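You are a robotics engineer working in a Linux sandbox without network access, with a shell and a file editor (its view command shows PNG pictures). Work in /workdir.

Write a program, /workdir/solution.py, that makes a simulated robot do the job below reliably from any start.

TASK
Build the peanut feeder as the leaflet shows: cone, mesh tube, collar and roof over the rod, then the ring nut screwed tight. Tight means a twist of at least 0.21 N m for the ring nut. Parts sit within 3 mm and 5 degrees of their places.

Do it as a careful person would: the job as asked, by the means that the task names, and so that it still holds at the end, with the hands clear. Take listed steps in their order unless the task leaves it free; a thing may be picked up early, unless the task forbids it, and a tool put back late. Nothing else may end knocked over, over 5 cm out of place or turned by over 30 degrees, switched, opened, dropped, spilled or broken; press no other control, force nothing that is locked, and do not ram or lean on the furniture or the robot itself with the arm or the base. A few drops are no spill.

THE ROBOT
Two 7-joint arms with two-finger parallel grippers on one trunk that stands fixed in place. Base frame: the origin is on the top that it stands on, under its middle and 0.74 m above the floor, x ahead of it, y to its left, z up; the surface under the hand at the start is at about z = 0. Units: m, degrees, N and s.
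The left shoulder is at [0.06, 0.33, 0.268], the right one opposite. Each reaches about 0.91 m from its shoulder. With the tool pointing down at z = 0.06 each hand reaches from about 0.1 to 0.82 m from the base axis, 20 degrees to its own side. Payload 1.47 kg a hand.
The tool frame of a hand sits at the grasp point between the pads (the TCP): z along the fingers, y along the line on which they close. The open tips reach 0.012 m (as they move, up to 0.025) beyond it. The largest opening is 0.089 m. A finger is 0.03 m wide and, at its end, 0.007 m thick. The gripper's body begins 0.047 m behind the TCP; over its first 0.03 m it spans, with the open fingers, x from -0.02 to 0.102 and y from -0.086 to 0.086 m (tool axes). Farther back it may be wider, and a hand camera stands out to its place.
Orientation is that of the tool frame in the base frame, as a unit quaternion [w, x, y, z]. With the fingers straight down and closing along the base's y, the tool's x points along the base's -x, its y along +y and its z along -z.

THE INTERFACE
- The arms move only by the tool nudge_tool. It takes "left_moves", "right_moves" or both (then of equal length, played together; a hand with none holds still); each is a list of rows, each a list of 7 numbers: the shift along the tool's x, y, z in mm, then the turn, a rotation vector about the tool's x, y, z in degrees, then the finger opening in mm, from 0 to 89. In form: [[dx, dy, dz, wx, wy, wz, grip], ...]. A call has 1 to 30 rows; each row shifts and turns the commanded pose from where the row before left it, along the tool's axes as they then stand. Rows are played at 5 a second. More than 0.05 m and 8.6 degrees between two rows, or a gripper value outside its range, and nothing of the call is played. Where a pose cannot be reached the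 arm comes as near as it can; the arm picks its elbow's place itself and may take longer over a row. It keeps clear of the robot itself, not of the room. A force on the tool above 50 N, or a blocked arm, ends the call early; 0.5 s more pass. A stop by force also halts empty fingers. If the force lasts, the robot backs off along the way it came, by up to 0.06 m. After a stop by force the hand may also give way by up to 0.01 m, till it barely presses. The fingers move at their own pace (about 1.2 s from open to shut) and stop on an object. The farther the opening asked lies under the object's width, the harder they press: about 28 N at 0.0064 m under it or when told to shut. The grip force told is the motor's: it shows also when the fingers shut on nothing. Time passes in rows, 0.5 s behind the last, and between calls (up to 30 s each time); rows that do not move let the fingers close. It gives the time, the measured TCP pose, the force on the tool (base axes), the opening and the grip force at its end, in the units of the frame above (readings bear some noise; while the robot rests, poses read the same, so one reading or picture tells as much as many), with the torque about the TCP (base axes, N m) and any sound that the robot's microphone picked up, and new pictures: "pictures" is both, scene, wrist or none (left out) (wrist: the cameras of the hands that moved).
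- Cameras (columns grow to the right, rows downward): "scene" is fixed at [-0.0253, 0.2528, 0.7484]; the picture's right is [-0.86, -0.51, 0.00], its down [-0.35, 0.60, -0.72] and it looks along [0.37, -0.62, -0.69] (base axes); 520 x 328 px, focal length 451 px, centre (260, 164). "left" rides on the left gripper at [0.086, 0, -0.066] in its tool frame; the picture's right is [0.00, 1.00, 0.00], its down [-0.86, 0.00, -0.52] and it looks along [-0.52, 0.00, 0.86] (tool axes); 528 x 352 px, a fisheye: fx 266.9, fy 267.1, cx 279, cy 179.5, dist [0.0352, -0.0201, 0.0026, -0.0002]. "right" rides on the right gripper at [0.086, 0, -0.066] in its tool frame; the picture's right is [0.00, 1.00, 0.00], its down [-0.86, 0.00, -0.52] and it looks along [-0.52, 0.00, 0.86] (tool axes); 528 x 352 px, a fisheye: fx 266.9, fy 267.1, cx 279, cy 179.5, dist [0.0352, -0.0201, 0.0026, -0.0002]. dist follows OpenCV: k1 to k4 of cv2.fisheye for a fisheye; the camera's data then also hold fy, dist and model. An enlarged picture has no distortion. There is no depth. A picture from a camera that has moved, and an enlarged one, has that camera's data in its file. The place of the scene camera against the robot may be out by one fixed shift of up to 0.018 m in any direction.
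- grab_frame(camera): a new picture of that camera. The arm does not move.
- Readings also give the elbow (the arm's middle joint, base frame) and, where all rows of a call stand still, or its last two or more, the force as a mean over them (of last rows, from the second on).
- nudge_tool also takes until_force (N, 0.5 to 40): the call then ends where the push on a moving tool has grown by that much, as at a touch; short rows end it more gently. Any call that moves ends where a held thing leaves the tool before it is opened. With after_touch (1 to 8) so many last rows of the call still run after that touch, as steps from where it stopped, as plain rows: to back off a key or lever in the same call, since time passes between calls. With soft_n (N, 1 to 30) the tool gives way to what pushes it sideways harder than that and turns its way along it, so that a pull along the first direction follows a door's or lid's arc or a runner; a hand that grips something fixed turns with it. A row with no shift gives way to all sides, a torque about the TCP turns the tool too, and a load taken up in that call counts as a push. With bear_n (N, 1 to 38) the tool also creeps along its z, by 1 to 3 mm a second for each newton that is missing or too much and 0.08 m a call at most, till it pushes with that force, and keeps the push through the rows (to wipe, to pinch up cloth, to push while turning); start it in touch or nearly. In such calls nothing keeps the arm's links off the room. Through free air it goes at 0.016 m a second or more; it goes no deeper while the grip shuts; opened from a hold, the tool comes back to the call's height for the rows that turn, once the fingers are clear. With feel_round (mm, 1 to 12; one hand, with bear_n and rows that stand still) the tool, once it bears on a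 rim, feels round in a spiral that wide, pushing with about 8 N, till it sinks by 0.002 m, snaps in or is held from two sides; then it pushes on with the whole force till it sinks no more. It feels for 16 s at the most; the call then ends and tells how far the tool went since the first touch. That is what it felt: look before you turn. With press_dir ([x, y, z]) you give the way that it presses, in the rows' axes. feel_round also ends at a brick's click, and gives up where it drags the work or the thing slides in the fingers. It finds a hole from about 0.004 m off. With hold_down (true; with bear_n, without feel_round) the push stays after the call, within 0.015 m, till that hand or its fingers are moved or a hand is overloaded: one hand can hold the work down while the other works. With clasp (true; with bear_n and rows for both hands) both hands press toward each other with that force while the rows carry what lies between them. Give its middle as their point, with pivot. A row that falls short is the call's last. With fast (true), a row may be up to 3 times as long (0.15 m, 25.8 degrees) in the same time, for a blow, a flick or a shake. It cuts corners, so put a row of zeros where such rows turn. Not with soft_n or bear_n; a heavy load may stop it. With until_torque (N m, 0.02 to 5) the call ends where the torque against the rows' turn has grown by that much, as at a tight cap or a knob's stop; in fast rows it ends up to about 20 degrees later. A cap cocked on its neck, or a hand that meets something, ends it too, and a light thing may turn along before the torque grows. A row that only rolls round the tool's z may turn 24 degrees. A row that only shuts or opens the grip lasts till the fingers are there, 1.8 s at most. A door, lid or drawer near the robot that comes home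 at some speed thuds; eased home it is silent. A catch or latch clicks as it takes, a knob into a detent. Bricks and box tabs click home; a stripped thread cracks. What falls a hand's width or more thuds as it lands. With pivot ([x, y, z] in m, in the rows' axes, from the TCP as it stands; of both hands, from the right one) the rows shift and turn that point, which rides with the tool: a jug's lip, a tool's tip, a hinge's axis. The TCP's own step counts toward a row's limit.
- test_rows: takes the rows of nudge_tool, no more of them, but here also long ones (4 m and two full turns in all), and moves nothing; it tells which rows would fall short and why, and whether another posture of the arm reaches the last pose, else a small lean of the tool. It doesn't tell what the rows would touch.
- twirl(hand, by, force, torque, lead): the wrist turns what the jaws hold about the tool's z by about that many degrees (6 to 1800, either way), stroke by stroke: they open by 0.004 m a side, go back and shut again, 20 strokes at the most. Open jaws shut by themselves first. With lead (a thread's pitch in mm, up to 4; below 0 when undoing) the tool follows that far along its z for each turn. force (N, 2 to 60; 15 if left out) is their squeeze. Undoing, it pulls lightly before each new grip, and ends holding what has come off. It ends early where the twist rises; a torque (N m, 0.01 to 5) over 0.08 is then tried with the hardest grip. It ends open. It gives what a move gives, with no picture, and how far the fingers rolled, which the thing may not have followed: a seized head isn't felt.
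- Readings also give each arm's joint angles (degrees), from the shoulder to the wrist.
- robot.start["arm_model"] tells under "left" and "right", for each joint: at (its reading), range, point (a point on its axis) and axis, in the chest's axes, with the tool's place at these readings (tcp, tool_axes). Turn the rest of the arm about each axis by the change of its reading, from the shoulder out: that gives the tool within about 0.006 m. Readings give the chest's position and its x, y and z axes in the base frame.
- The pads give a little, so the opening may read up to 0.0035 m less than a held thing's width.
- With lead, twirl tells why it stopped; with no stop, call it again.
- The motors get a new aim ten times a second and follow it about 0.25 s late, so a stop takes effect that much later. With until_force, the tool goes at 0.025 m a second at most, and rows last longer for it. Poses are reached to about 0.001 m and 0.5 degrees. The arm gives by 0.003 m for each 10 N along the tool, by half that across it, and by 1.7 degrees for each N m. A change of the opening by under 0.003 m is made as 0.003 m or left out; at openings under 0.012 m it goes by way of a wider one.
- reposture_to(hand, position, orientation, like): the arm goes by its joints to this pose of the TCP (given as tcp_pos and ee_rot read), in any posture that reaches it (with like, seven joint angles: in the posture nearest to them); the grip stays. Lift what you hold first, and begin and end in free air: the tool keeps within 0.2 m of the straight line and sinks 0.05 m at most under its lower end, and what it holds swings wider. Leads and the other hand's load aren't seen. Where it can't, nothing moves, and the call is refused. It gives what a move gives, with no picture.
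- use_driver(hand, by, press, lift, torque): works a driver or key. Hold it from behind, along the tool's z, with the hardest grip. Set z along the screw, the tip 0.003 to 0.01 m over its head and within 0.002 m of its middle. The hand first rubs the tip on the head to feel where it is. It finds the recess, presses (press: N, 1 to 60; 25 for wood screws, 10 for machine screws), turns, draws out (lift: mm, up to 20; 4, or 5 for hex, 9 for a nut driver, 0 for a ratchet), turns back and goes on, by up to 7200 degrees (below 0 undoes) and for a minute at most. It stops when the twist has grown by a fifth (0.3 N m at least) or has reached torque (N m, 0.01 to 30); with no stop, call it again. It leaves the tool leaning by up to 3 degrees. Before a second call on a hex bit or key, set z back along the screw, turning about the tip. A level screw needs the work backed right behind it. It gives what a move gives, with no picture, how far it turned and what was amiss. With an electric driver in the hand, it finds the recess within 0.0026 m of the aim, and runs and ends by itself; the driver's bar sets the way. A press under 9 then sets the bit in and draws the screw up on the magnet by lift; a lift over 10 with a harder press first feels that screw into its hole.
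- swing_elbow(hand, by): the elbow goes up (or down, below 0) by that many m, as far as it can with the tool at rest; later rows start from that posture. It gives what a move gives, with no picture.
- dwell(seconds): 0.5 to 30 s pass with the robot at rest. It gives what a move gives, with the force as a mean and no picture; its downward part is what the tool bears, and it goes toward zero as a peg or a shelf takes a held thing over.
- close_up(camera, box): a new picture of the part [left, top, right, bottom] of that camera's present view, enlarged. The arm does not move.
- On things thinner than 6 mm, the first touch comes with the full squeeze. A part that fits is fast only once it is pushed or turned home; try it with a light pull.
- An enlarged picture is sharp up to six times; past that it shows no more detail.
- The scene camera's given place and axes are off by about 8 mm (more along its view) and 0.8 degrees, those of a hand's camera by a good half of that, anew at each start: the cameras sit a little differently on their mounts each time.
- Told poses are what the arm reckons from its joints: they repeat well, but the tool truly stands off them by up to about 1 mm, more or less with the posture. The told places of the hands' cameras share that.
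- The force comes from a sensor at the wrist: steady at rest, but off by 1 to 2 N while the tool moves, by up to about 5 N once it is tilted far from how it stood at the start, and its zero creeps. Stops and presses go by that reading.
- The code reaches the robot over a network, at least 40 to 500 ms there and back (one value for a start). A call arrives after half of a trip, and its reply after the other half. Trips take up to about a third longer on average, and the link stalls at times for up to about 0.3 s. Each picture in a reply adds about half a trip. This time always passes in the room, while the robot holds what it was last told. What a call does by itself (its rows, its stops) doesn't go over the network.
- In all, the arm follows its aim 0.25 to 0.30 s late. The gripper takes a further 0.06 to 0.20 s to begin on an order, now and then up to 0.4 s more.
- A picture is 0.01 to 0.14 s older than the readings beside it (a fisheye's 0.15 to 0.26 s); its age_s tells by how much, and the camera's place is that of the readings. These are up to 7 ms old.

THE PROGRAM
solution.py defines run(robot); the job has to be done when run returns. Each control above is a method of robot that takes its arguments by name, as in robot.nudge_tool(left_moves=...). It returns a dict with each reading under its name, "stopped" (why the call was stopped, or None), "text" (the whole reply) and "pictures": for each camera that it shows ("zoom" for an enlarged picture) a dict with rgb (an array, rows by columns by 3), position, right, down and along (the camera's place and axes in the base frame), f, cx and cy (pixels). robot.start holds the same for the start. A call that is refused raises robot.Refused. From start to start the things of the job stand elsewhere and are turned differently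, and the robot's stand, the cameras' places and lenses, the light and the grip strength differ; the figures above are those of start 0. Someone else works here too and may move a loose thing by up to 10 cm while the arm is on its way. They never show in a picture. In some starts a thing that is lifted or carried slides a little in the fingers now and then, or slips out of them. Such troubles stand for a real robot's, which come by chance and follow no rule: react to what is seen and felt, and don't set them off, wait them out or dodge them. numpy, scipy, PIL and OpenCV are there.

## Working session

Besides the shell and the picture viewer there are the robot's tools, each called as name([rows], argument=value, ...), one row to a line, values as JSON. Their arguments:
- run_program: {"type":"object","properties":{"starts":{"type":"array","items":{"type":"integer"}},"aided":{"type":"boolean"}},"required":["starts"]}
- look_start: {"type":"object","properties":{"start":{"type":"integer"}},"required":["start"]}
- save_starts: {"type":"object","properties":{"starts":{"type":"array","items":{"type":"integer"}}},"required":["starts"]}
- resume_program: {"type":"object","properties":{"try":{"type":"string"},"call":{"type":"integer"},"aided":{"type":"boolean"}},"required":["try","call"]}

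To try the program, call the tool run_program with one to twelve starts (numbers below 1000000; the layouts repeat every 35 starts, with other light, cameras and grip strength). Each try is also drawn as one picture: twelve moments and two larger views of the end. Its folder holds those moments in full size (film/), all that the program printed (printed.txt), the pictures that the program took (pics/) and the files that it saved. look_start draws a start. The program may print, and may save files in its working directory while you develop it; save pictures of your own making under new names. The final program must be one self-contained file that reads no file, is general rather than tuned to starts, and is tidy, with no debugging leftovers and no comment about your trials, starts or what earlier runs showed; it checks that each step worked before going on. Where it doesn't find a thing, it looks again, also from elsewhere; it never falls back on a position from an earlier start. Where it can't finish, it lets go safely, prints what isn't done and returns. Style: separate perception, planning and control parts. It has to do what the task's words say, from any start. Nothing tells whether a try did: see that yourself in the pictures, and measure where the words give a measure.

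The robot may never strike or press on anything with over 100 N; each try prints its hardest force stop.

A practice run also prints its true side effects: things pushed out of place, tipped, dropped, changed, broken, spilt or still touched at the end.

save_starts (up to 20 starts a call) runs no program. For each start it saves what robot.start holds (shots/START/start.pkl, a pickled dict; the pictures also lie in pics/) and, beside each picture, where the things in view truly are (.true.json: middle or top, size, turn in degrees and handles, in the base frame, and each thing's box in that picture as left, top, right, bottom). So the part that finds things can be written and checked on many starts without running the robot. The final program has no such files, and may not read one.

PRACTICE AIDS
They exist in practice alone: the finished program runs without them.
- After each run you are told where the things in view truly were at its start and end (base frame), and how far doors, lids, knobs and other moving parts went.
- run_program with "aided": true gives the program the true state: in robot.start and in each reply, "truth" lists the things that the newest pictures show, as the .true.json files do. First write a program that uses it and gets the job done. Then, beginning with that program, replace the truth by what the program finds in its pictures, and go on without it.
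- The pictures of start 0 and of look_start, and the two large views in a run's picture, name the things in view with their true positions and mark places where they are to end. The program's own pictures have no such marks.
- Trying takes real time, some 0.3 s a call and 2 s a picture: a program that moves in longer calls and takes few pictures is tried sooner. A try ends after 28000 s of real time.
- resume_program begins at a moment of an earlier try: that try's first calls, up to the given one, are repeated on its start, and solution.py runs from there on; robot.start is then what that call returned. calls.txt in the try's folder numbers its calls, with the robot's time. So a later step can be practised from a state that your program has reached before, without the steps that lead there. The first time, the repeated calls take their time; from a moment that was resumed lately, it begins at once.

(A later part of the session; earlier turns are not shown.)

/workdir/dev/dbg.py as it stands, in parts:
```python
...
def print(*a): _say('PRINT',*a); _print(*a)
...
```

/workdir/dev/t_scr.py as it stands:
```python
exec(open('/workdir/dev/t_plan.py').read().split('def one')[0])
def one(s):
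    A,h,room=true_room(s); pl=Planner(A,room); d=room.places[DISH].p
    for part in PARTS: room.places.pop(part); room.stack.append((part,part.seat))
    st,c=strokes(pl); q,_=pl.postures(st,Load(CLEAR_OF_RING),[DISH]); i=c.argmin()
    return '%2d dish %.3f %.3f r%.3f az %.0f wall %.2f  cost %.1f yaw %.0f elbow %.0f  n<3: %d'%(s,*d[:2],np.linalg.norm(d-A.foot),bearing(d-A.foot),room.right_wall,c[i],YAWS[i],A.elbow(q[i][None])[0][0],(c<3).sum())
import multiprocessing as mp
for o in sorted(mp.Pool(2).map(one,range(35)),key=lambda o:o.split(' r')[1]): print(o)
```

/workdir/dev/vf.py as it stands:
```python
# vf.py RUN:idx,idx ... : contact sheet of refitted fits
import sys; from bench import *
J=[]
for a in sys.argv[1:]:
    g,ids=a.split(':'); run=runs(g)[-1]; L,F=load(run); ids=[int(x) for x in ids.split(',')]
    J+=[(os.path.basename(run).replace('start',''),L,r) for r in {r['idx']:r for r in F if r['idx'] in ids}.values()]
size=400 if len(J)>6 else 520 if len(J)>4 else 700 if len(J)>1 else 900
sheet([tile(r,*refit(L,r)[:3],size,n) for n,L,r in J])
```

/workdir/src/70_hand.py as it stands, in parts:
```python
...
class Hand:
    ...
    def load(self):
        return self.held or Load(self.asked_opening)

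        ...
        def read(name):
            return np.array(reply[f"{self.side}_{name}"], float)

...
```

```bash
cd /workdir && awk -F'[][]' '$2>=139 && $2<=149' runs/035_start21/dbg.txt | cut -c1-150;  awk -F'[][]' '$2>=232 && $2<=250' runs/035_start21/dbg.txt | cut -c1-170; cd dev; python3 vf.py 035_start21:142,146,247,250
```

```text
[140]    nudge go<pick<fetch 2 {'until_force': 10} t 317.2 p [335.8, -402.2, 149.1] F [0.1, -1.2, -0.5] Tz -0.1 w 75.9  
[141] fit <lambda> mesh tube [315.4, -408.7, -1.1] match 0.03 err [-16.2, -80.1, -1.2] tilt 3.8/0
[142] fit <lambda> mesh tube [237.0, -411.1, 19.2] match 0.04 err [-56.1, -65.8, 3.1] tilt 45.1/0
[142] fit <lambda> mesh tube [263.4, -432.8, 23.4] match 0.01 err [-42.1, -63.1, -3.7] tilt 59.5/0
[142] fit <lambda> mesh tube [260.9, -348.2, 25.6] match 0.06 err [-67.4, -69.0, -3.9] tilt 62.4/0
[142] fit <lambda> mesh tube [200.1, -435.5, 26.4] match 0.06 err [-89.1, -71.3, -14.1] tilt 74.6/0
[142] fit <lambda> mesh tube [250.3, -397.3, 14.5] match 0.01 err [-49.2, -69.7, 6.5] tilt 31.2/0
[142] fit <lambda> mesh tube [241.3, -452.6, 29.6] match 0.09 err [-75.2, -72.0, -14.1] tilt 78.2/0
[142] fit <lambda> mesh tube [233.8, -351.7, 25.2] match 0.09 err [-79.5, -74.5, -14.7] tilt 74.1/0
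[142] fit <lambda> mesh tube [253.1, -347.0, 25.6] match 0.07 err [-83.6, -71.2, -14.4] tilt 74.2/0
[142] fit <lambda> mesh tube [238.8, -358.0, 25.5] match 0.09 err [-65.8, -72.6, -3.6] tilt 62.0/0
[142] fit <lambda> mesh tube [264.6, -419.8, 13.3] match 0.02 err [-51.2, -68.6, 6.7] tilt 28.4/0
[142] PRINT Trying again to put on the mesh tube: the mesh tube is not where it was.
[143]    nudge rise<travel<view 3  t 322.6 p [352.8, -398.0, 191.1] F [0.2, -1.0, -1.2] Tz -0.09 w 75.9  
[143] route to [295.0, -408.0, 310.0, -18.0, 0.0, 0.0] cost 0.0 min 0.0 total 0.1  cpu 54
[144]    nudge travel<view<find 11  t 325.8 p [295.2, -407.6, 310.8] F [-0.2, 0.2, 0.1] Tz 0.01 w 75.9  
[144] arrived; joint miss 0 [-28. -47.   6. 141.   4.  86.  -5.]
[146] fit <lambda> mesh tube [245.5, -317.8, 25.3] match 0.17 err [-34.1, 10.0, -3.6] tilt 61.6/0
[146] fit <lambda> mesh tube [342.5, -338.6, 16.7] match 0.13 err [-14.0, 11.8, 3.0] tilt 41.3/0
[146] fit <lambda> mesh tube [332.3, -297.3, 17.9] match 0.22 err [-31.8, 39.6, 3.4] tilt 42.6/0
[146] fit <lambda> mesh tube [241.5, -327.5, 27.3] match 0.16 err [-34.9, 14.2, -14.2] tilt 75.8/0
[146] fit <lambda> mesh tube [335.1, -291.6, 24.4] match 0.16 err [-33.8, 11.4, -3.7] tilt 60.7/0
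[146] fit <lambda> mesh tube [330.9, -331.4, 6.8] match 0.26 err [-4.2, 6.7, 5.4] tilt 13.0/0
[146] fit <lambda> mesh tube [280.2, -258.8, 27.8] match 0.12 err [-16.3, 24.1, -27.7] tilt 90.4/0
[146] fit <lambda> mesh tube [342.9, -349.0, 27.3] match 0.11 err [-16.2, 24.3, -27.5] tilt 89.8/0
[146] fit <lambda> mesh tube [351.2, -295.9, 27.3] match 0.33 err [-31.3, 24.4, -27.5] tilt 89.8/0
[146] fit <lambda> mesh tube [289.5, -272.5, 25.7] match 0.17 err [-10.5, 15.8, -3.6] tilt 62.2/0
[146] NOWAY from [  0.295  -0.408   0.311 -18.529   0.113  -0.018] [-28. -47.   6. 141.   4.  86.  -5.] min cost 322.6 [   0.207   -0.316    0.189 -17
[146] PRINT Trying again to put on the mesh tube: no room for the arm.
[146] route to [351.0, -298.0, 306.0, 6.0, 12.0, 0.0] cost 0.8 min 0.8 total 0.8  cpu 61
[147]    nudge travel<view<find 8  t 336.5 p [350.5, -297.2, 305.6] F [0.0, -0.7, -0.1] Tz -0.01 w 75.9  
[147] arrived; joint miss 1 [-17. -28.  18. 128.   7.  91.  -8.]
[149] fit <lambda> mesh tube [332.8, -329.1, 16.8] match 0.15 err [-27.5, 15.2, 3.1] tilt 41.2/0
[149] fit <lambda> mesh tube [327.9, -329.3, -0.0] match 0.65 err [-0.0, -0.9, -0.0] tilt 0.4/0
[149] fit <lambda> mesh tube [231.0, -310.7, 27.5] match 0.11 err [-44.4, 8.1, -14.3] tilt 76.1/0
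[149] fit <lambda> mesh tube [312.4, -347.8, 20.3] match 0.20 err [-35.4, 14.5, 3.5] tilt 46.1/0
[149] fit <lambda> mesh tube [335.4, -333.2, 30.1] match 0.11 err [-46.1, 7.1, -27.6] tilt 92.9/0
[149] fit <lambda> mesh tube [335.2, -328.6, 11.9] match 0.22 err [-16.8, -2.4, 6.4] tilt 26.0/0
[149] fit <lambda> mesh tube [326.8, -346.0, 26.2] match 0.13 err [-46.1, 10.2, -14.4] tilt 74.8/0
[149] fit <lambda> mesh tube [258.9, -332.8, 24.6] match 0.21 err [-21.1, -1.9, -3.7] tilt 61.0/0
[149] fit <lambda> mesh tube [247.0, -334.6, 27.4] match 0.16 err [-26.1, -2.9, -27.7] tilt 90.1/0
[149] fit <lambda> mesh tube [350.3, -327.0, 23.5] match 0.12 err [-25.0, -3.4, -3.8] tilt 59.7/0
[149] route to [388.0, -313.0, 191.0, 15.0, 35.0, 0.0] cost 1.2 min 1.2 total 1.3  cpu 66
[233] fit <lambda> mesh tube [303.9, -411.2, -0.3] match 0.66 err [0.1, 0.7, -0.3] tilt 0.2/0
[233] fit <lambda> mesh tube [258.2, -337.5, 28.5] match 0.04 err [-25.9, 23.3, -27.5] tilt 91.1/0
[233] fit <lambda> mesh tube [303.7, -438.3, 26.4] match 0.07 err [-21.2, 24.5, -27.3] tilt 88.7/0
[233] fit <lambda> mesh tube [265.6, -346.5, 21.2] match 0.13 err [-13.3, 26.9, -3.8] tilt 57.0/0
[233] fit <lambda> mesh tube [303.4, -425.7, 20.6] match 0.04 err [-11.8, 24.8, 3.2] tilt 46.8/0
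[233] fit <lambda> mesh tube [260.2, -388.4, 12.5] match 0.33 err [-20.1, 12.1, 5.7] tilt 28.6/0
[233] fit <lambda> mesh tube [299.0, -435.8, 22.1] match 0.14 err [-15.6, 26.9, -14.4] tilt 70.3/0
[233] fit <lambda> mesh tube [270.3, -333.8, 29.6] match 0.10 err [-16.5, 27.2, -13.9] tilt 77.9/0
[233] fit <lambda> mesh tube [309.5, -413.6, 14.1] match 0.16 err [-15.7, 16.0, 6.7] tilt 30.1/0
[233] fit <lambda> mesh tube [247.9, -350.1, 27.4] match 0.11 err [-20.8, 21.8, -14.3] tilt 76.0/0
[233] route to [335.0, -357.0, 191.0, 60.0, 35.0, 0.0] cost 1.2 min 1.2 total 1.4  cpu 93
[234]    nudge travel<hover_over<pick 16  t 524.5 p [336.0, -356.9, 190.2] F [-1.3, -0.9, 0.0] Tz 0.07 w 76.4  
[235] arrived; joint miss 0 [  3. -16.  11. 142. -22.  80. -38.]
[237]    nudge go<pick<fetch 2 {'until_force': 10} t 528.3 p [320.9, -383.4, 147.9] F [-1.2, -0.7, -0.1] Tz 0.07 w 76.4  
[238] fit <lambda> mesh tube [304.4, -411.7, -0.1] match 0.54 err [0.5, 0.3, -0.1] tilt 0.1/0
[239]    nudge go<pick<fetch 1  t 530.2 p [315.4, -393.2, 133.3] F [-1.2, -0.5, -0.4] Tz 0.08 w 76.4  
[240]    nudge go<reach_in<pick 7 {'until_force': 8} t 532.5 p [306.3, -408.3, 107.3] F [-1.4, -0.8, -0.4] Tz 0.09 w 76.4  
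[241]    nudge reach_in<pick<fetch 1  t 533.5 p [306.9, -408.3, 108.4] F [-1.2, -0.4, -0.5] Tz 0.08 w 76.4  
[242]    nudge set_fingers<pick<fetch 1  t 535.8 p [307.1, -408.2, 108.4] F [-1.6, -0.5, -0.3] Tz 0.1 w 56.0  
[243]    nudge rise<travel<view 11  t 539.3 p [305.8, -407.7, 295.8] F [-1.4, -0.4, 0.1] Tz 0.1 w 24.1 stopped in row 11 (right hand): the held thing left the tool; the c
[244]    nudge set_fingers<release<check_hold 1  t 541.2 p [305.7, -407.9, 295.8] F [-1.5, -0.9, -0.4] Tz 0.09 w 40.0  
[244] PRINT Trying again to put on the mesh tube: the mesh tube slipped out of the fingers.
[244] route to [294.0, -409.0, 310.0, -18.0, 0.0, 0.0] cost 0.0 min 0.0 total 0.2  cpu 94
[245]    nudge travel<view<find 16  t 545.5 p [294.1, -408.6, 310.3] F [0.0, -0.1, 0.4] Tz 0.01 w 40.0  
[245] arrived; joint miss 0 [-20. -46.   1. 141.   1.  85.  -1.]
[247] fit <lambda> mesh tube [116.3, -460.7, 29.2] match 0.60 err [-1.6, 0.6, 0.3] tilt 92.0/90
[247] fit <lambda> mesh tube [160.6, -360.0, 25.3] match 0.61 err [-1.5, 0.6, 0.2] tilt 88.0/90
[247] fit <lambda> mesh tube [149.5, -372.9, 17.5] match 0.35 err [18.1, 2.4, 31.3] tilt 42.0/90
[247] fit <lambda> mesh tube [116.8, -453.4, 24.3] match 0.34 err [9.4, -7.4, 24.4] tilt 60.5/90
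[247] fit <lambda> mesh tube [117.8, -452.9, 25.7] match 0.27 err [7.3, 2.0, 13.8] tilt 74.1/90
[247] fit <lambda> mesh tube [158.5, -361.6, 23.4] match 0.23 err [8.8, -2.0, 13.4] tilt 72.0/90
[247] fit <lambda> mesh tube [159.4, -360.6, 24.5] match 0.26 err [13.9, 2.7, 24.2] tilt 60.9/90
[247] fit <lambda> mesh tube [164.0, -358.4, 30.3] match 0.22 err [6.7, 1.4, 13.6] tilt 79.2/90
[247] fit <lambda> mesh tube [101.5, -449.4, 27.1] match 0.15 err [0.3, 0.6, 0.3] tilt 89.8/90
[247] fit <lambda> mesh tube [179.5, -372.0, 28.4] match 0.16 err [0.2, 0.5, 0.3] tilt 91.2/90
[247] NOWAY from [  0.294  -0.409   0.31  -18.529   0.132   0.095] [-20. -46.   1. 141.   1.  85.  -1.] min cost 322.4 [ 0.204 -0.262  0.191 66.278 35.     0.   ]
[247] PRINT Trying again to put on the mesh tube: no room for the arm.
[247] route to [144.0, -418.0, 408.0, -46.0, 0.0, 0.0] cost 2.4 min 2.1 total 2.6  cpu 100
[248]    nudge travel<view<find 9  t 555.9 p [142.6, -417.5, 408.0] F [0.2, -0.2, 0.0] Tz 0.01 w 75.9  
[248] arrived; joint miss 1 [-33. -64.  -4. 130.  -4. 114.   9.]
[250] fit <lambda> mesh tube [117.1, -460.7, 28.8] match 0.74 err [-0.1, 0.4, 1.2] tilt 90.7/90
[250] fit <lambda> mesh tube [162.9, -360.3, 27.8] match 0.77 err [-0.1, 0.7, 0.7] tilt 90.1/90
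[250] fit <lambda> mesh tube [121.3, -447.4, 16.9] match 0.35 err [0.7, -5.7, 31.2] tilt 41.3/90
[250] fit <lambda> mesh tube [153.5, -374.7, 17.6] match 0.42 err [7.8, -0.4, 31.2] tilt 42.4/90
[250] fit <lambda> mesh tube [164.3, -359.1, 30.7] match 0.35 err [4.1, 1.8, 13.8] tilt 79.4/90
[250] fit <lambda> mesh tube [118.3, -458.0, 28.2] match 0.25 err [1.3, 1.5, 13.2] tilt 77.5/90
[250] fit <lambda> mesh tube [138.2, -349.9, 27.8] match 0.12 err [0.2, 6.2, 0.3] tilt 90.6/90
[250] fit <lambda> mesh tube [140.2, -459.3, 29.1] match 0.12 err [-0.9, 6.7, 0.3] tilt 91.9/90
[250] fit <lambda> mesh tube [126.5, -430.3, 12.1] match 0.42 err [6.6, -4.6, 34.2] tilt 26.9/90
[250] fit <lambda> mesh tube [119.6, -456.4, 30.4] match 0.28 err [4.4, 2.6, 13.6] tilt 79.3/90
[250] NOWAY from [  0.143  -0.418   0.408 -45.645  -0.167   0.194] [-33. -64.  -4. 130.  -4. 114.   9.] min cost 323.6 [ 0.111 -0.473  0.188 65.292 -8.     0.   ]
[250] PRINT Trying again to put on the mesh tube: no room for the arm.
[250] route to [145.0, -417.0, 408.0, -45.0, 0.0, 0.0] cost 2.3 min 2.1 total 2.3  cpu 109
```

View /workdir/dev/a.png

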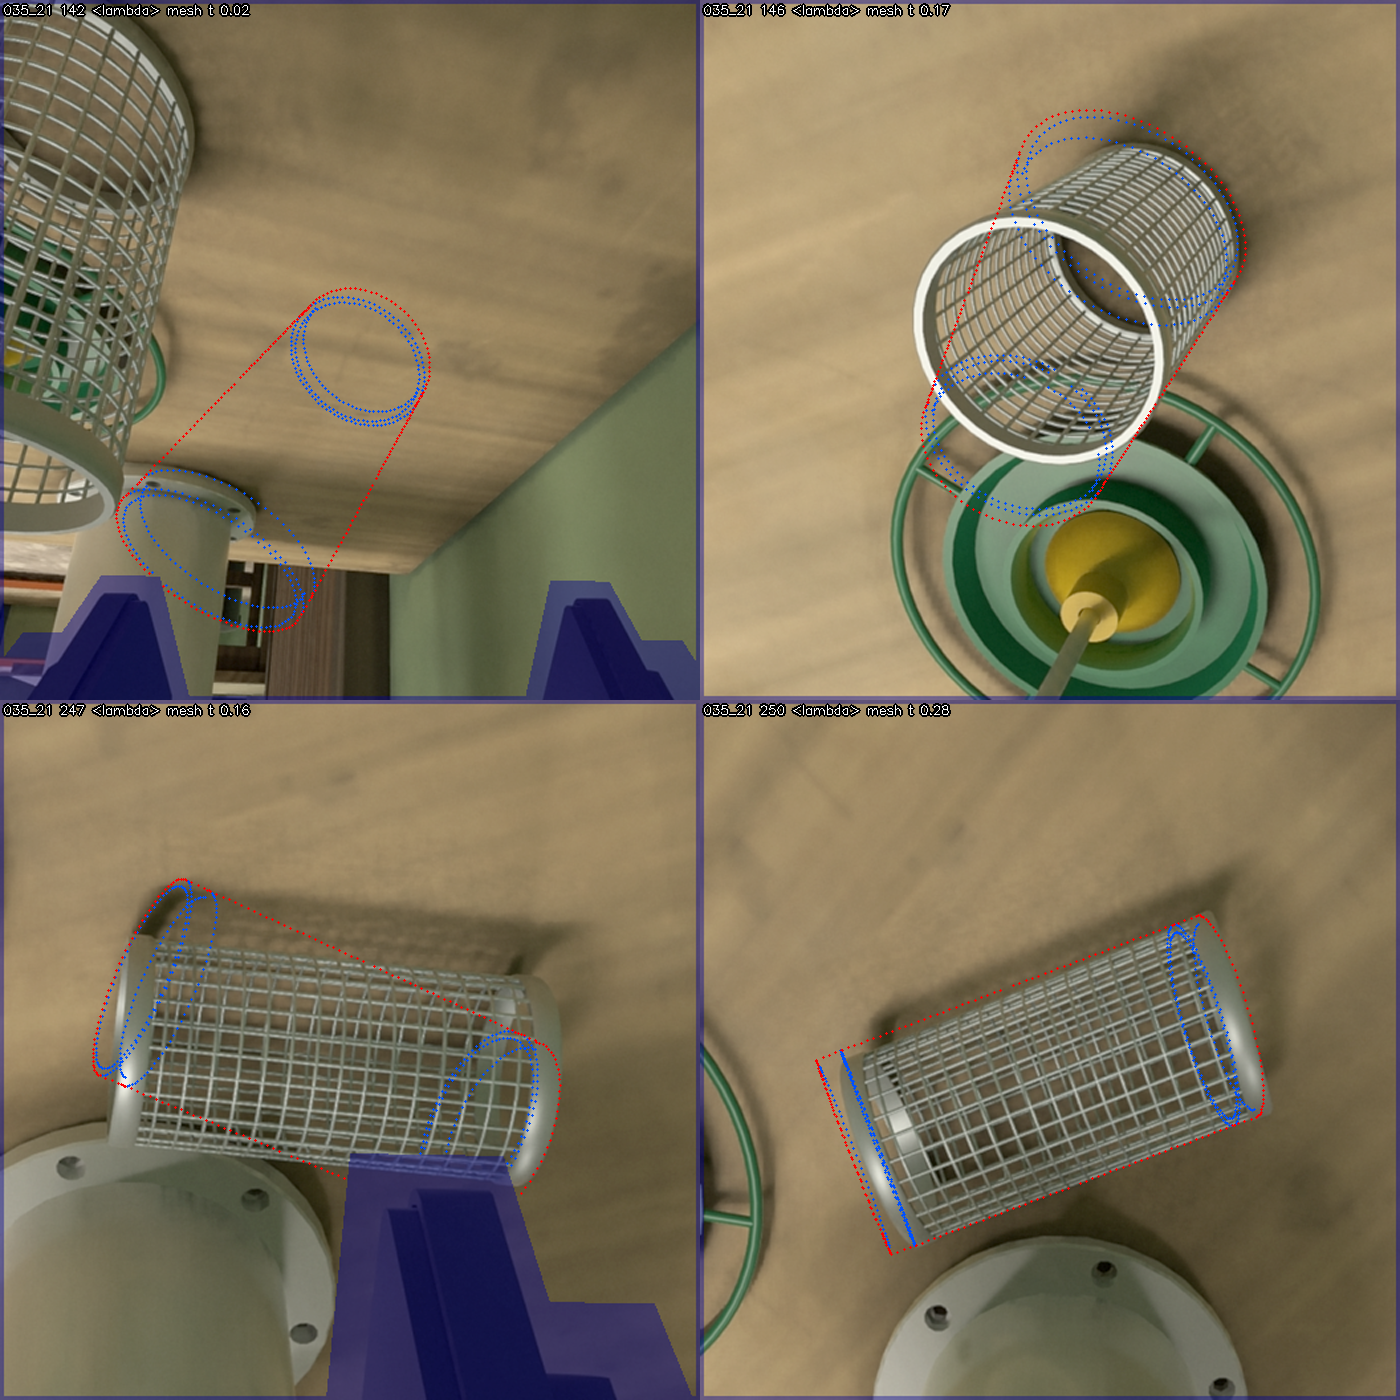

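```bash
cd /workdir && cat src/40_search.py; grep -n "PRINT\|left the tool\|set_fingers<pick" runs/035_start12/dbg.txt | cut -c1-190 | tail -32
```

```text
# ----------------------------------------------------------------------------------------------
# Perception: spotting parts on the table
# ----------------------------------------------------------------------------------------------

def shares(picture, points, materials):
    """For each row of points: the share that is in view, and the shares of those that show each material."""
    uv = picture.project(points)
    seen = picture.sample(picture.free, uv)
    return [seen.mean(axis=1)] + [(seen * picture.sample(picture.material(name), uv)).sum(axis=1) / (seen.sum(axis=1) + 1e-6)
                                  for name in materials]


def spot(picture, layers, spots, tilts, crowded):
    """Scored places for a thing above the `spots`, best first.

    It has its colour, and wood round it; where it may be `crowded`, other colours round it count too.
    """
    shape = layers[0][0]
    inside = np.vstack([layer.skin(-0.003, 12) + height * UP for layer, height in layers if layer is not ROD])
    directions = circle(1.0, UP, 24) + np.resize([0.02, -0.02], 24)[:, None] * UP
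    found = []
    for tilt in tilts:
        core = shape.lying(tilt, 0).outer(inside)
        skin = shape.lying(tilt, 0).outer(shape.skin())
        halo = skin[np.argmax(directions @ skin.T, axis=1)] + 0.007 * directions
        likely = spots[shares(picture, spots[:, None] + core[::5], [shape.material])[1] > 0.1]
        for yaw in range(0, 360, 15) if tilt % 180 or shape is NUT else [0]:
            R = turn(yaw * UP)
            seen, wood, own = shares(picture, likely[:, None] + core @ R.T, ["wood", shape.material])
            seen_round, wood_round, own_round = shares(picture, likely[:, None] + halo @ R.T, ["wood", shape.material])
            apart = np.maximum(wood_round, crowded * (0.7 - own_round))
            score = (1 - wood) * ramp(own, 0.05, 0.25 if shape is DISH else 0.7) * apart
            score *= ramp(np.minimum(seen, seen_round), 0.2, 0.75)
            found.append(np.column_stack([score, likely, np.tile([tilt, yaw], (len(likely), 1))]))
    found = np.vstack(found)
    while len(found):
        score, *middle, tilt, yaw = found[np.argmax(found[:, 0])]
        yield score, shape.lying(tilt, yaw).shifted(middle)
        found = found[np.linalg.norm(found[:, 1:4] - middle, axis=1) > shape.reach]


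def shows_mesh(picture, place):
    """Whether most of the tube's wall, at this place, looks like mesh."""
    uv = picture.project(place.outer(circle(TUBE.radius, UP, 24)[:, None] + np.outer(np.linspace(0.015, 0.095, 9), UP)))
    seen = picture.sample(picture.free, uv)
    return np.sum(seen * picture.sample(picture.mesh(place.p), uv)) > 0.65 * seen.sum()


def silhouette(picture, shape, place, scale):
    """A mask of the body in the picture, shrunk by `scale`."""
    mask = np.zeros(np.round(scale * picture.lens.size[::-1]).astype(int), np.float32)

    def pixels(points):
        return np.round(8 * scale * np.clip(picture.project(place.outer(points)), -1e4, 1e4)).astype(np.int32)

    rims = [pixels(circle(r, UP, 24) + z * UP) for r, z in shape.profile]
    for a, b in zip(rims, rims[1:]):
        cv2.fillConvexPoly(mask, cv2.convexHull(np.vstack([a, b])), 1.0, shift=3)
    for middle, axis, radius, wire in shape.rings:
        thickness = max(round(2 * wire * scale / picture.pixel_size(place.p)), 1)
        cv2.polylines(mask, [pixels(circle(radius, axis, 24) + middle)], True, 1.0, thickness, shift=3)
    return mask


def tumbled(picture, shape, middle):
    """Some places, unlike each other, in which a part lying near `middle` would cover most of its colour."""
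    eye, scale, reach = picture.camera.p, min(picture.pixel_size(middle) / 0.0007, 1.0), 30
    own = picture.mesh(middle) if shape is TUBE else picture.material(shape.material)
    own = cv2.morphologyEx(own, cv2.MORPH_CLOSE, np.ones((int(3 / scale),) * 2))
    evidence = cv2.resize((own - 0.4) * picture.free, np.round(scale * picture.lens.size).astype(int), interpolation=cv2.INTER_AREA)
    evidence, found = np.pad(evidence, reach), []
    tilts = {*shape.rests, *range(0, 91 if shape is TUBE else 181, 15)}
    for tilt, roll in itertools.product(tilts, range(0, 180, 30) if shape is NUT else [0]):
        for yaw in range(0, 360, 15) if tilt % 180 else [0]:
            place = shape.lying(tilt, yaw, roll)
            seen_at = eye + (middle - eye) * (place.outer(shape.middle)[2] - eye[2]) / (middle - eye)[2]
            place = place.shifted(seen_at * [1, 1, 0])
            _, cover, _, best = cv2.minMaxLoc(cv2.matchTemplate(evidence, silhouette(picture, shape, place, scale), cv2.TM_CCORR))
            slopes = scale * (picture.project(seen_at + 0.001 * np.eye(3)[:2]) - picture.project(seen_at)) / 0.001
            shift = np.linalg.solve(slopes.T, np.subtract(best, reach))
            found.append((cover * (1.05 if tilt in shape.rests and tilt * roll == 0 else 1), place.shifted([*shift, 0])))
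    places = []
    for _, place in sorted(found, key=lambda entry: -entry[0]):
        if all(angle_between(place.R[:, 2], other.R[:, 2]) > 20 or shape is NUT and abs(place.R[:, 0] @ other.R[:, 0]) < 0.9
               for other in places):
            places.append(place)
            if len(places) == 10:
                break
    return places


def best_turned(picture, shape, place):
    """The place turned about its axis, and shifted a little, so that the shape covers most of its colour."""
    places = [place @ Frame(np.array([x, y, 0]), turn(yaw * UP))
              for yaw in range(0, 180, 10) for x, y in itertools.product((-0.002, 0, 0.002), repeat=2)]
    points = np.array([p.outer(shape.skin(-0.0015)) for p in places])
    return places[np.argmax(shares(picture, points, [shape.material])[1])]
72:[48]    nudge set_fingers<pick<fetch 1  t 103.3 p [531.6, 127.7, 43.4] F [0.1, -0.4, -0.3] Tz 0.01 w 16.8  
104:[69]    nudge set_fingers<pick<fetch 1  t 163.0 p [175.1, 87.2, 47.5] F [-0.4, -0.9, 1.0] Tz -0.09 w 17.5  
140:[100]    nudge set_fingers<pick<fetch 1  t 221.8 p [224.3, -1.1, 108.1] F [-0.2, -0.8, 0.3] Tz -0.03 w 55.6  
172:[127]    nudge set_fingers<pick<fetch 1  t 276.5 p [240.3, -403.9, 42.8] F [-0.3, -0.6, 0.9] Tz -0.02 w 18.0  
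204:[154]    nudge set_fingers<pick<fetch 1  t 323.9 p [372.1, -374.6, 46.0] F [-0.1, -0.4, -0.4] Tz -0.02 w 24.0  
238:[183]    nudge set_fingers<pick<fetch 1  t 378.8 p [219.7, -314.1, 28.9] F [-0.1, -0.8, 1.1] Tz -0.05 w 30.0  
243:[187]    nudge lower<lay_aside<fetch 30 {'until_force': 3} t 391.3 p [305.1, 28.4, 153.5] F [0.0, 0.3, -0.6] Tz -0.02 w 0.0 stopped in row 15 (right hand): the held thing left the tool; 
245:[188] PRINT Trying again to put on the ring nut: the ring nut slipped out of the fingers.
269:[202]    nudge set_fingers<pick<fetch 1  t 427.5 p [271.7, -110.2, 27.8] F [0.6, -0.3, 0.9] Tz -0.03 w 16.8  
270:[203]    nudge set_fingers<pick<fetch 1  t 429.1 p [271.5, -110.5, 27.6] F [0.1, -0.8, -0.5] Tz -0.01 w 42.8  
271:[203] PRINT Trying again to put on the ring nut: the fingers missed the ring nut.
296:[218]    nudge set_fingers<pick<fetch 1  t 462.5 p [284.5, -100.3, 26.6] F [0.1, -0.1, 0.2] Tz -0.01 w 30.0  
314:[231] PRINT Trying again to put on the ring nut: the arm does not get where it should.
324:[240]    nudge lower<lay_aside<put_on 7 {'until_force': 3} t 503.9 p [158.0, 93.7, 39.2] F [-0.3, -0.2, -0.3] Tz -0.01 w 0.0 stopped in row 7 (right hand): the held thing left the tool; 
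326:[241] PRINT Trying again to put on the ring nut: the ring nut slipped out of the fingers.
350:[255]    nudge set_fingers<pick<fetch 1  t 537.7 p [129.7, 33.7, 26.4] F [-0.2, 0.0, -0.3] Tz -0.01 w 30.0  
353:[257]    nudge travel<lay_aside<fetch 26  t 544.4 p [139.1, 50.7, 220.4] F [0.4, -0.5, -0.5] Tz -0.02 w 0.0 stopped in row 11 (right hand): the held thing left the tool; the commanded po
355:[258] PRINT Trying again to put on the ring nut: the ring nut slipped out of the fingers.
381:[273]    nudge set_fingers<pick<fetch 1  t 577.6 p [196.6, 179.8, 27.5] F [0.0, -0.6, 0.0] Tz -0.01 w 29.5  
413:[294]    nudge set_fingers<pick<fetch 1  t 628.5 p [156.1, 92.4, 27.5] F [-0.1, -0.1, -0.3] Tz -0.03 w 29.5  
414:[295]    nudge rise<travel<lay_aside 11  t 631.1 p [156.6, 91.4, 158.2] F [0.3, 0.0, -0.6] Tz -0.01 w 0.0 stopped in row 8 (right hand): the held thing left the tool; the commanded pose 
416:[296] PRINT Trying again to put on the ring nut: the ring nut slipped out of the fingers.
440:[310]    nudge set_fingers<pick<fetch 1  t 661.9 p [158.4, 122.5, 27.4] F [-0.2, 0.2, -0.2] Tz -0.03 w 29.5  
443:[312]    nudge travel<lay_aside<fetch 4  t 666.2 p [151.0, 99.4, 221.9] F [0.1, 0.0, -0.3] Tz -0.03 w 0.0 stopped in row 1 (right hand): the held thing left the tool; the commanded pose 
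445:[313] PRINT Trying again to put on the ring nut: the ring nut slipped out of the fingers.
468:[326]    nudge set_fingers<pick<fetch 1  t 695.3 p [55.5, 72.8, 24.9] F [0.5, -0.2, 0.1] Tz -0.01 w 29.5  
469:[327]    nudge rise<travel<lay_aside 11  t 697.4 p [54.7, 72.5, 112.4] F [-0.2, -0.2, 0.1] Tz -0.01 w 0.0 stopped in row 6 (right hand): the held thing left the tool; the commanded pose 
471:[328] PRINT Trying again to put on the ring nut: the ring nut slipped out of the fingers.
495:[342]    nudge set_fingers<pick<fetch 1  t 731.1 p [51.5, 67.1, 33.2] F [1.8, 1.5, 9.2] Tz 0.01 w 21.1  
521:[358]    nudge set_fingers<pick<fetch 1  t 766.9 p [117.8, 74.9, 26.5] F [-0.2, -0.7, 0.8] Tz -0.02 w 30.0  
553:[379]    nudge set_fingers<pick<fetch 1  t 826.5 p [156.3, 86.2, 26.7] F [0.3, -0.1, 0.1] Tz -0.03 w 30.0  
718:[547] PRINT The feeder is built; the nut was tightened with 0.39 N m.
```

```bash
cd /workdir && cat dev/nut.py | head -30; grep -v "fit <lambda>" runs/035_start12/dbg.txt | awk -F'[][]' '$2>=176 && $2<=380' | grep -v "arrived\|reach_in\|view<find" | cut -c1-175 | grep "route\|set_fingers<pick\|left the\|PRINT\|lower<lay\|short\|blocked" | head -90
```

```text
"""nut.py RUN from to [name]: key events with the true place of a part"""
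import pickle,sys,re
run='/workdir/runs/'+sys.argv[1]; a,b=int(sys.argv[2]),int(sys.argv[3]); name=sys.argv[4] if len(sys.argv)>4 else 'ring nut'
L=pickle.load(open(run+'/log.pkl','rb')); last=None
for l in open(run+'/dbg.txt'):
    m=re.match(r'\[(\d+)\]',l)
    if not m or not a<=int(m[1])<=b: continue
    i=int(m[1]); t=[x for x in L[i][2].get('truth',[]) if x['name']==name]; t=t and (t[0]['centre'],t[0]['yaw'],t[0]['tilt'])
    key=re.search(r'PRINT|NOWAY|set_fing|stopped|route|lay_aside<|fit measure',l) and not re.search('rise<|travel<',l)
    if key:
        l=re.sub(' +',' ',l.strip()); l=re.sub(r'stopped in row (\d+).*',r'STOP\1',l); l=re.sub(r"\{'until_force': (\d+)\}",r'uf\1',l); l=re.sub(r' JOINTS.*',' J',l); l=re.sub(r' cpu \d+| Tz \S+| t [\d.]+|nudge |\.0\b','',l).replace(', ',',')
        print(l[:130],'<<%s>>'%(t,) if t and t!=last else ''); last=t or last
[183]    nudge set_fingers<pick<fetch 1  t 378.8 p [219.7, -314.1, 28.9] F [-0.1, -0.8, 1.1] Tz -0.05 w 30.0  
[184] route to [306.0, 29.0, 223.0, -105.0, 25.0, 0.0] cost 3.7 min 3.5 total 3.8  cpu 59
[187]    nudge lower<lay_aside<fetch 30 {'until_force': 3} t 391.3 p [305.1, 28.4, 153.5] F [0.0, 0.3, -0.6] Tz -0.02 w 0.0 stopped in row 15 (right hand): the held thing left
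[188] PRINT Trying again to put on the ring nut: the ring nut slipped out of the fingers.
[189] route to [299.0, 12.0, 308.0, 55.0, 0.0, 0.0] cost 0.0 min 0.0 total 0.2  cpu 60
[192] route to [279.0, -67.0, 196.0, 81.0, 15.0, 0.0] cost 0.0 min 0.0 total 0.0  cpu 68
[202]    nudge set_fingers<pick<fetch 1  t 427.5 p [271.7, -110.2, 27.8] F [0.6, -0.3, 0.9] Tz -0.03 w 16.8  
[203]    nudge set_fingers<pick<fetch 1  t 429.1 p [271.5, -110.5, 27.6] F [0.1, -0.8, -0.5] Tz -0.01 w 42.8  
[203] PRINT Trying again to put on the ring nut: the fingers missed the ring nut.
[204] route to [309.0, -76.0, 304.0, 46.0, 12.0, 0.0] cost 0.8 min 0.8 total 0.8  cpu 69
[207] route to [281.0, -123.0, 195.0, 81.0, -8.0, 0.0] cost 6.7 min 6.7 total 7.8  cpu 78
[218]    nudge set_fingers<pick<fetch 1  t 462.5 p [284.5, -100.3, 26.6] F [0.1, -0.1, 0.2] Tz -0.01 w 30.0  
[219] route to [361.0, -193.0, 315.0, 81.0, 12.0, 0.0] cost 0.8 min 0.8 total 1.0  cpu 79
[222] route to [336.0, -213.0, 288.0, -30.0, -113.0, 0.0] cost 1.9 min 1.9 total 6.2 JOINTS [[17, -23, 11, 124, -5, 86, -53], [10, -31, 26, 132, -4, 68, 29], [1, -95, 107, 171
[229] route to [336.0, -213.0, 288.0, -30.0, -113.0, 0.0] cost 13.9 min 13.9 total 16.0  cpu 81
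[230] route to [336.0, -213.0, 288.0, -30.0, -113.0, 0.0] cost 25.9 min 25.9 total 29.6 JOINTS [[-4, -68, 94, 168, -48, 58, 137], [1, -71, 88, 165, -25, 57, 122], [1, -95, 107
[231] PRINT Trying again to put on the ring nut: the arm does not get where it should.
[231] route to [157.0, 94.0, 221.0, 75.0, -10.0, 0.0] cost 2.6 min 2.6 total 4.8 JOINTS [[1, -71, 88, 165, -25, 56, 122], [43, 3, 9, 129, 25, 73, 31], [77, -13, 0, 135, 0, 48,
[239]    nudge lower<lay_aside<put_on 30 {'until_force': 3} t 501.8 p [156.8, 92.9, 74.5] F [-0.1, -0.3, -0.6] Tz -0.02 w 30.0  
[240]    nudge lower<lay_aside<put_on 7 {'until_force': 3} t 503.9 p [158.0, 93.7, 39.2] F [-0.3, -0.2, -0.3] Tz -0.01 w 0.0 stopped in row 7 (right hand): the held thing left
[241] PRINT Trying again to put on the ring nut: the ring nut slipped out of the fingers.
[242] route to [153.0, 59.0, 249.0, 77.0, 0.0, 0.0] cost 0.5 min 0.5 total 0.5  cpu 83
[245] route to [129.0, 11.0, 195.0, 86.0, -8.0, 0.0] cost 13.4 min 8.4 total 13.6  cpu 93
[255]    nudge set_fingers<pick<fetch 1  t 537.7 p [129.7, 33.7, 26.4] F [-0.2, 0.0, -0.3] Tz -0.01 w 30.0  
[256] route to [156.0, 79.0, 219.0, -75.0, 5.0, 0.0] cost 3.6 min 3.6 total 3.8  cpu 94
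[257]    nudge travel<lay_aside<fetch 26  t 544.4 p [139.1, 50.7, 220.4] F [0.4, -0.5, -0.5] Tz -0.02 w 0.0 stopped in row 11 (right hand): the held thing left the tool; the c
[258] PRINT Trying again to put on the ring nut: the ring nut slipped out of the fingers.
[258] route to [137.0, 36.0, 308.0, 79.0, 0.0, 0.0] cost 0.0 min 0.0 total 0.1  cpu 94
[260] route to [176.0, 55.0, 249.0, 74.0, 0.0, 0.0] cost 0.5 min 0.4 total 0.5  cpu 95
[263] route to [178.0, 138.0, 196.0, 66.0, -15.0, 0.0] cost 13.6 min 13.6 total 14.0  cpu 102
[273]    nudge set_fingers<pick<fetch 1  t 577.6 p [196.6, 179.8, 27.5] F [0.0, -0.6, 0.0] Tz -0.01 w 29.5  
[274] route to [157.0, 94.0, 221.0, 75.0, -15.0, 0.0] cost 1.9 min 1.9 total 3.8  cpu 103
[277]    nudge lower<lay_aside<fetch 30 {'until_force': 3} t 590.4 p [157.8, 92.6, 74.9] F [0.4, -0.3, -0.6] Tz 0.0 w 29.5  
[278]    nudge lower<lay_aside<fetch 7 {'until_force': 3} t 592.6 p [156.5, 94.1, 40.0] F [0.0, -0.3, -0.6] Tz -0.02 w 29.5  
[279]    nudge lower<lay_aside<fetch 30 {'until_force': 3} t 597.9 p [156.6, 93.9, 27.5] F [-0.2, -0.1, 0.3] Tz -0.02 w 29.5 stopped in row 23 (right hand): the force on the t
[281] route to [152.0, 60.0, 249.0, 77.0, 0.0, 0.0] cost 0.5 min 0.5 total 0.5  cpu 104
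[284] route to [146.0, 49.0, 196.0, 76.0, -15.0, 0.0] cost 12.8 min 12.8 total 12.9  cpu 111
[294]    nudge set_fingers<pick<fetch 1  t 628.5 p [156.1, 92.4, 27.5] F [-0.1, -0.1, -0.3] Tz -0.03 w 29.5  
[295]    nudge rise<travel<lay_aside 11  t 631.1 p [156.6, 91.4, 158.2] F [0.3, 0.0, -0.6] Tz -0.01 w 0.0 stopped in row 8 (right hand): the held thing left the tool; the comm
[296] PRINT Trying again to put on the ring nut: the ring nut slipped out of the fingers.
[297] route to [152.0, 58.0, 249.0, 77.0, 0.0, 0.0] cost 0.5 min 0.5 total 0.5  cpu 112
[300] route to [144.0, 80.0, 196.0, 71.0, -15.0, 0.0] cost 13.1 min 13.1 total 13.1  cpu 120
[310]    nudge set_fingers<pick<fetch 1  t 661.9 p [158.4, 122.5, 27.4] F [-0.2, 0.2, -0.2] Tz -0.03 w 29.5  
[311] route to [157.0, 94.0, 222.0, 75.0, -15.0, 0.0] cost 1.7 min 1.7 total 1.7  cpu 121
[312]    nudge travel<lay_aside<fetch 4  t 666.2 p [151.0, 99.4, 221.9] F [0.1, 0.0, -0.3] Tz -0.03 w 0.0 stopped in row 1 (right hand): the held thing left the tool; the comm
[313] PRINT Trying again to put on the ring nut: the ring nut slipped out of the fingers.
[313] route to [146.0, 66.0, 249.0, 78.0, 0.0, 0.0] cost 0.5 min 0.5 total 0.5  cpu 121
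[316] route to [55.0, 72.0, 194.0, 75.0, 0.0, 0.0] cost 17.1 min 17.1 total 18.9  cpu 129
[326]    nudge set_fingers<pick<fetch 1  t 695.3 p [55.5, 72.8, 24.9] F [0.5, -0.2, 0.1] Tz -0.01 w 29.5  
[327]    nudge rise<travel<lay_aside 11  t 697.4 p [54.7, 72.5, 112.4] F [-0.2, -0.2, 0.1] Tz -0.01 w 0.0 stopped in row 6 (right hand): the held thing left the tool; the comm
[328] PRINT Trying again to put on the ring nut: the ring nut slipped out of the fingers.
[329] route to [59.0, 63.0, 308.0, 91.0, 0.0, 0.0] cost 0.7 min 0.7 total 0.8  cpu 130
[332] route to [88.0, 83.0, 191.0, 30.0, 15.0, 0.0] cost 23.3 min 23.3 total 25.8  cpu 138
[342]    nudge set_fingers<pick<fetch 1  t 731.1 p [51.5, 67.1, 33.2] F [1.8, 1.5, 9.2] Tz 0.01 w 21.1  
[345] route to [128.0, 57.0, 308.0, 81.0, 0.0, 0.0] cost 0.1 min 0.1 total 1.1  cpu 139
[348] route to [101.0, 61.0, 195.0, 40.0, -8.0, 0.0] cost 13.3 min 13.3 total 13.4  cpu 145
[358]    nudge set_fingers<pick<fetch 1  t 766.9 p [117.8, 74.9, 26.5] F [-0.2, -0.7, 0.8] Tz -0.02 w 30.0  
[359] route to [152.0, 82.0, 219.0, 225.0, 0.0, 0.0] cost 3.2 min 3.1 total 3.5  cpu 146
[362]    nudge lower<lay_aside<fetch 30 {'until_force': 3} t 784.5 p [152.3, 82.2, 68.0] F [-0.2, 0.0, -0.6] Tz -0.03 w 30.0  
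[363]    nudge lower<lay_aside<fetch 6 {'until_force': 3} t 786.5 p [152.1, 81.9, 38.8] F [-0.2, -0.2, -0.6] Tz -0.03 w 30.0  
[364]    nudge lower<lay_aside<fetch 30 {'until_force': 3} t 792.2 p [152.5, 82.0, 26.4] F [-0.3, 0.1, -0.9] Tz -0.02 w 29.5 stopped in row 25 (right hand): the force on the t
[366] route to [153.0, 60.0, 249.0, 77.0, 0.0, 0.0] cost 0.5 min 0.5 total 0.7  cpu 147
[369] route to [173.0, 102.0, 195.0, 44.0, 8.0, 0.0] cost 5.3 min 5.3 total 8.7  cpu 154
[379]    nudge set_fingers<pick<fetch 1  t 826.5 p [156.3, 86.2, 26.7] F [0.3, -0.1, 0.1] Tz -0.03 w 30.0  
[380] route to [378.0, -204.0, 315.0, 45.0, 12.0, 0.0] cost 0.8 min 0.8 total 1.3  cpu 154
```

```bash
cd /workdir && cat > dev/t_slips.py <<'EOF'
import glob,re,sys,collections
for run in sorted(sum([glob.glob('/workdir/runs/%s*'%a) for a in sys.argv[1:]],[])):
    try: t=open(run+'/dbg.txt').read().split('\n')
    except Exception: continue
    out=[]
    for l in t:
        if 'set_fingers<pick' in l:
            w=float(re.search(r' w ([\d.]+)',l)[1]); out.append('%.0f'%w)
        elif 'slipped' in l and 'PRINT' in l and out: out[-1]+='!'
        elif 'missed' in l and 'PRINT' in l and out: out.pop(); out[-1]+='m'
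    print(run[-12:],' '.join(out))
EOF
python3 dev/t_slips.py 02 03
```

```text
s/020_start0 17 55 18 24! 24 30
s/021_start0 
s/022_start0 17 0 76 55 18 24 30
s/022_start2 18 56 18 24 30
s/022_start4 17!
s/022_start5 18 56 18 24 30
s/023_start1 18 55
/023_start10 18
s/023_start3 18! 18 55 18!
s/023_start4 17 56 18 23!
s/023_start6 18 56 18 24 30 30
s/023_start7 18 55 18! 18 24 30! 30!
s/023_start8 18 55
s/023_start9 17 56 17 18 24 30
s/024_start3 17 55! 55! 55!
s/024_start4 18 56 18 0m 24m
s/024_start7 17 55 18 24 30! 30! 30
s/024_start8 18 55 18 23! 24
s/025_start1 17 55 18 24 30 30
/025_start10 18 56 18 24 30
/025_start12 16 18 56 18 24 30 30
/025_start22 17 55 18 23! 24 38 30
s/025_start3 17! 18 55 18 23 30 30! 30 30! 6m
s/025_start8 18 55! 56
/027_start17 17 56 18 24 30
/027_start19 18 55 18 24 30
/027_start22 17 18 55 18
/027_start27 18 56 18 23 30 30
/027_start29 18 56 18 24
s/027_start3 17! 42m 42m 42m 42m 42m 43 18 55 18 23! 24 30! 30 30! 16 30
/027_start34 18 55 18 24 37!
s/027_start8 18 55 18 23 17 6 39! 30
/028_start12 17 56! 56 18 24 30 30! 30
/028_start22 17 55 18 23
/028_start29 17 56 18 24
/028_start34 18 56 18 24 30
/029_start29 
/030_start29 
/031_start29 
s/032_start1 17 55 18 24 30
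/032_start14 17! 42 18 56 18 23 30
/032_start22 17 18 56! 55 18 23! 23 38 16 22 38 18 17m 6m 6m 6m 6m 30!
/032_start27 16 56 18 23 30 30
/032_start29 17 56 17 24 38 6m 29! 17m 17 30
/032_start34 17 55 18 24 38 30
/033_start29 
/034_start12 
s/034_start2 18 56 18 24 30
/034_start22 17 18! 18 56 18 23 38 39 30
/034_start29 17 56 18 24 38 30
s/034_start3 18 55! 55 56! 55 18 23 30! 30
s/034_start8 18 55 18 23 18 30 30
/035_start11 18 55! 56 18 24 30 30
/035_start12 17 18 56 18 24 30! 17m 30! 30! 30 30! 30! 30! 21 30 30
/035_start21 17 56 55 56 56 56!
/035_start22 17 18! 17 56 18 23! 23 38 39 30! 30
s/035_start3 18 56 18 23 30 30! 40 30
s/035_start5 17 56 18 23 30
```

```bash
cd /workdir && cat > dev/t_falls.py <<'EOF'
import glob,re,sys,pickle,numpy as np
N={'cone':'feeder cone','mesh tube':'mesh tube','collar':'tube collar','roof':'feeder roof','ring nut':'ring nut'}
res={}
for run in sorted(sum([glob.glob('/workdir/runs/%s*'%a) for a in sys.argv[1:]],[])):
    try: t=open(run+'/dbg.txt').read().split('\n')
    except Exception: continue
    ev=[(int(l[1:l.index(']')]),re.search(r'the ([\w ]+) slipped',l.split(': ')[-1])[1]) for l in t if 'PRINT' in l and 'slipped' in l]
    if not ev: continue
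    L=pickle.load(open(run+'/log.pkl','rb'))
    for i,n in ev:
        p=np.array(L[i][2]['right_tcp_pos'])
        for j in range(i+1,min(i+25,len(L))):
            if L[j][0] in('grab_frame','close_up'):
                x=[x for x in L[j][2].get('truth',[]) if x['name']==N[n]]
                if x:
                    c=np.array(x[0]['centre']); res.setdefault(n,[]).append('%s:%d h%.0f d%.0f z%.0f t%d'%(run.split('/')[-1].replace('start',''),i,100*p[2],100*np.linalg.norm((c-p)[:2]),1000*c[2],x[0]['tilt'])); break
        else: res.setdefault(n,[]).append(run[-11:]+' unseen')
for n,v in res.items(): print(n,' | '.join(v))
EOF
python3 dev/t_falls.py 02 03; cd dev; OMP_NUM_THREADS=1 python3 t_scr.py | head -14
```

```text
roof 020_0:157 h18 d0 z18 t0 | 023_4:142 h32 d14 z21 t142 | 024_8:111 h23 d1 z18 t0 | 025_22:121 h26 d1 z18 t0 | 027_3:239 h23 d2 z18 t0 | 032_22:224 h21 d0 z18 t0 | 035_22:225 h33 d4 z18 t0
cone 022_4:58 h23 d2 z14 t113 | 023_3:36 h18 d1 z17 t0 | 025_3:33 h23 d3 z17 t0 | 027_3:67 h23 d5 z14 t113 | 032_14:39 h23 d0 z14 t113 | 034_22:85 h23 d5 z17 t0 | 035_22:83 h23 d5 z17 t0
collar 023_3:104 h25 d4 z15 t7 | 023_7:93 h11 d0 z12 t0
ring nut 023_7:157 h22 d4 z7 t104 | 023_7:182 h10 d3 z7 t104 | 024_7:142 h22 d10 z7 t104 | 024_7:156 h16 d9 z7 t104 | 025_3:181 h20 d8 z7 t104 | 025_3:222 h22 d9 z8 t96 | 027_3:277 h13 d3 z7 t104 | 027_3:312 h9 d0 z8 t96 | 027_34:142 h5 d4 z7 t104 | 027_8:169 h22 d19 z7 t104 | 028_12:173 h14 d2 z7 t104 | 032_22:508 h29 d16 z18 t105 | 032_29:184 h22 d10 z7 t104 | 034_3:220 h22 d6 z7 t104 | 035_12:188 h15 d14 z8 t96 | 035_12:241 h4 d7 z7 t104 | 035_12:258 h22 d13 z7 t104 | 035_12:296 h16 d2 z7 t104 | 035_12:313 h22 d10 z7 t104 | 035_12:328 h11 d1 z7 t104 | 035_22:336 h19 d5 z7 t104 | 035_3:182 h22 d7 z7 t104
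mesh tube 024_3:68 h18 d0 z55 t0 | 024_3:102 h21 d0 z55 t0 | 024_3:144 h26 d2 z55 t0 | 025_8:66 h32 d15 z28 t90 | 028_12:67 h19 d0 z55 t0 | 032_22:126 h25 d1 z55 t0 | 034_3:64 h25 d10 z28 t90 | 034_3:117 h17 d0 z55 t0 | 035_11:61 h26 d0 z55 t0 | 035_21:244 h30 d17 z27 t90
17 dish 0.220 -0.362 r0.163 az -11 wall -0.65  cost 0.6 yaw 135 elbow -41  n<3: 13
22 dish 0.188 -0.229 r0.163 az 38 wall -0.50  cost 4.1 yaw 135 elbow 60  n<3: 0
23 dish 0.228 -0.303 r0.170 az 9 wall -0.65  cost 0.4 yaw -45 elbow 14  n<3: 13
21 dish 0.233 -0.273 r0.182 az 18 wall -0.55  cost 1.9 yaw -60 elbow 19  n<3: 2
34 dish 0.243 -0.356 r0.185 az -8 wall -0.65  cost 0.2 yaw -30 elbow 5  n<3: 16
15 dish 0.247 -0.356 r0.189 az -8 wall -0.79  cost 0.1 yaw -30 elbow 5  n<3: 16
 3 dish 0.183 -0.182 r0.193 az 50 wall -0.64  cost 1.7 yaw -45 elbow 21  n<3: 2
26 dish 0.172 -0.139 r0.221 az 60 wall -0.70  cost 0.0 yaw -180 elbow -22  n<3: 19
 7 dish 0.295 -0.325 r0.235 az 1 wall -0.74  cost 0.0 yaw -90 elbow 15  n<3: 20
 0 dish 0.183 -0.130 r0.235 az 58 wall -0.65  cost 0.0 yaw -30 elbow 14  n<3: 19
 1 dish 0.298 -0.292 r0.241 az 9 wall -0.64  cost 0.0 yaw -75 elbow 13  n<3: 17
30 dish 0.313 -0.396 r0.261 az -15 wall -0.69  cost 0.0 yaw -105 elbow 12  n<3: 19
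 6 dish 0.299 -0.196 r0.274 az 29 wall -0.59  cost 0.0 yaw -60 elbow 11  n<3: 13
12 dish 0.295 -0.160 r0.290 az 36 wall -0.54  cost 2.3 yaw -60 elbow 10  n<3: 2
```

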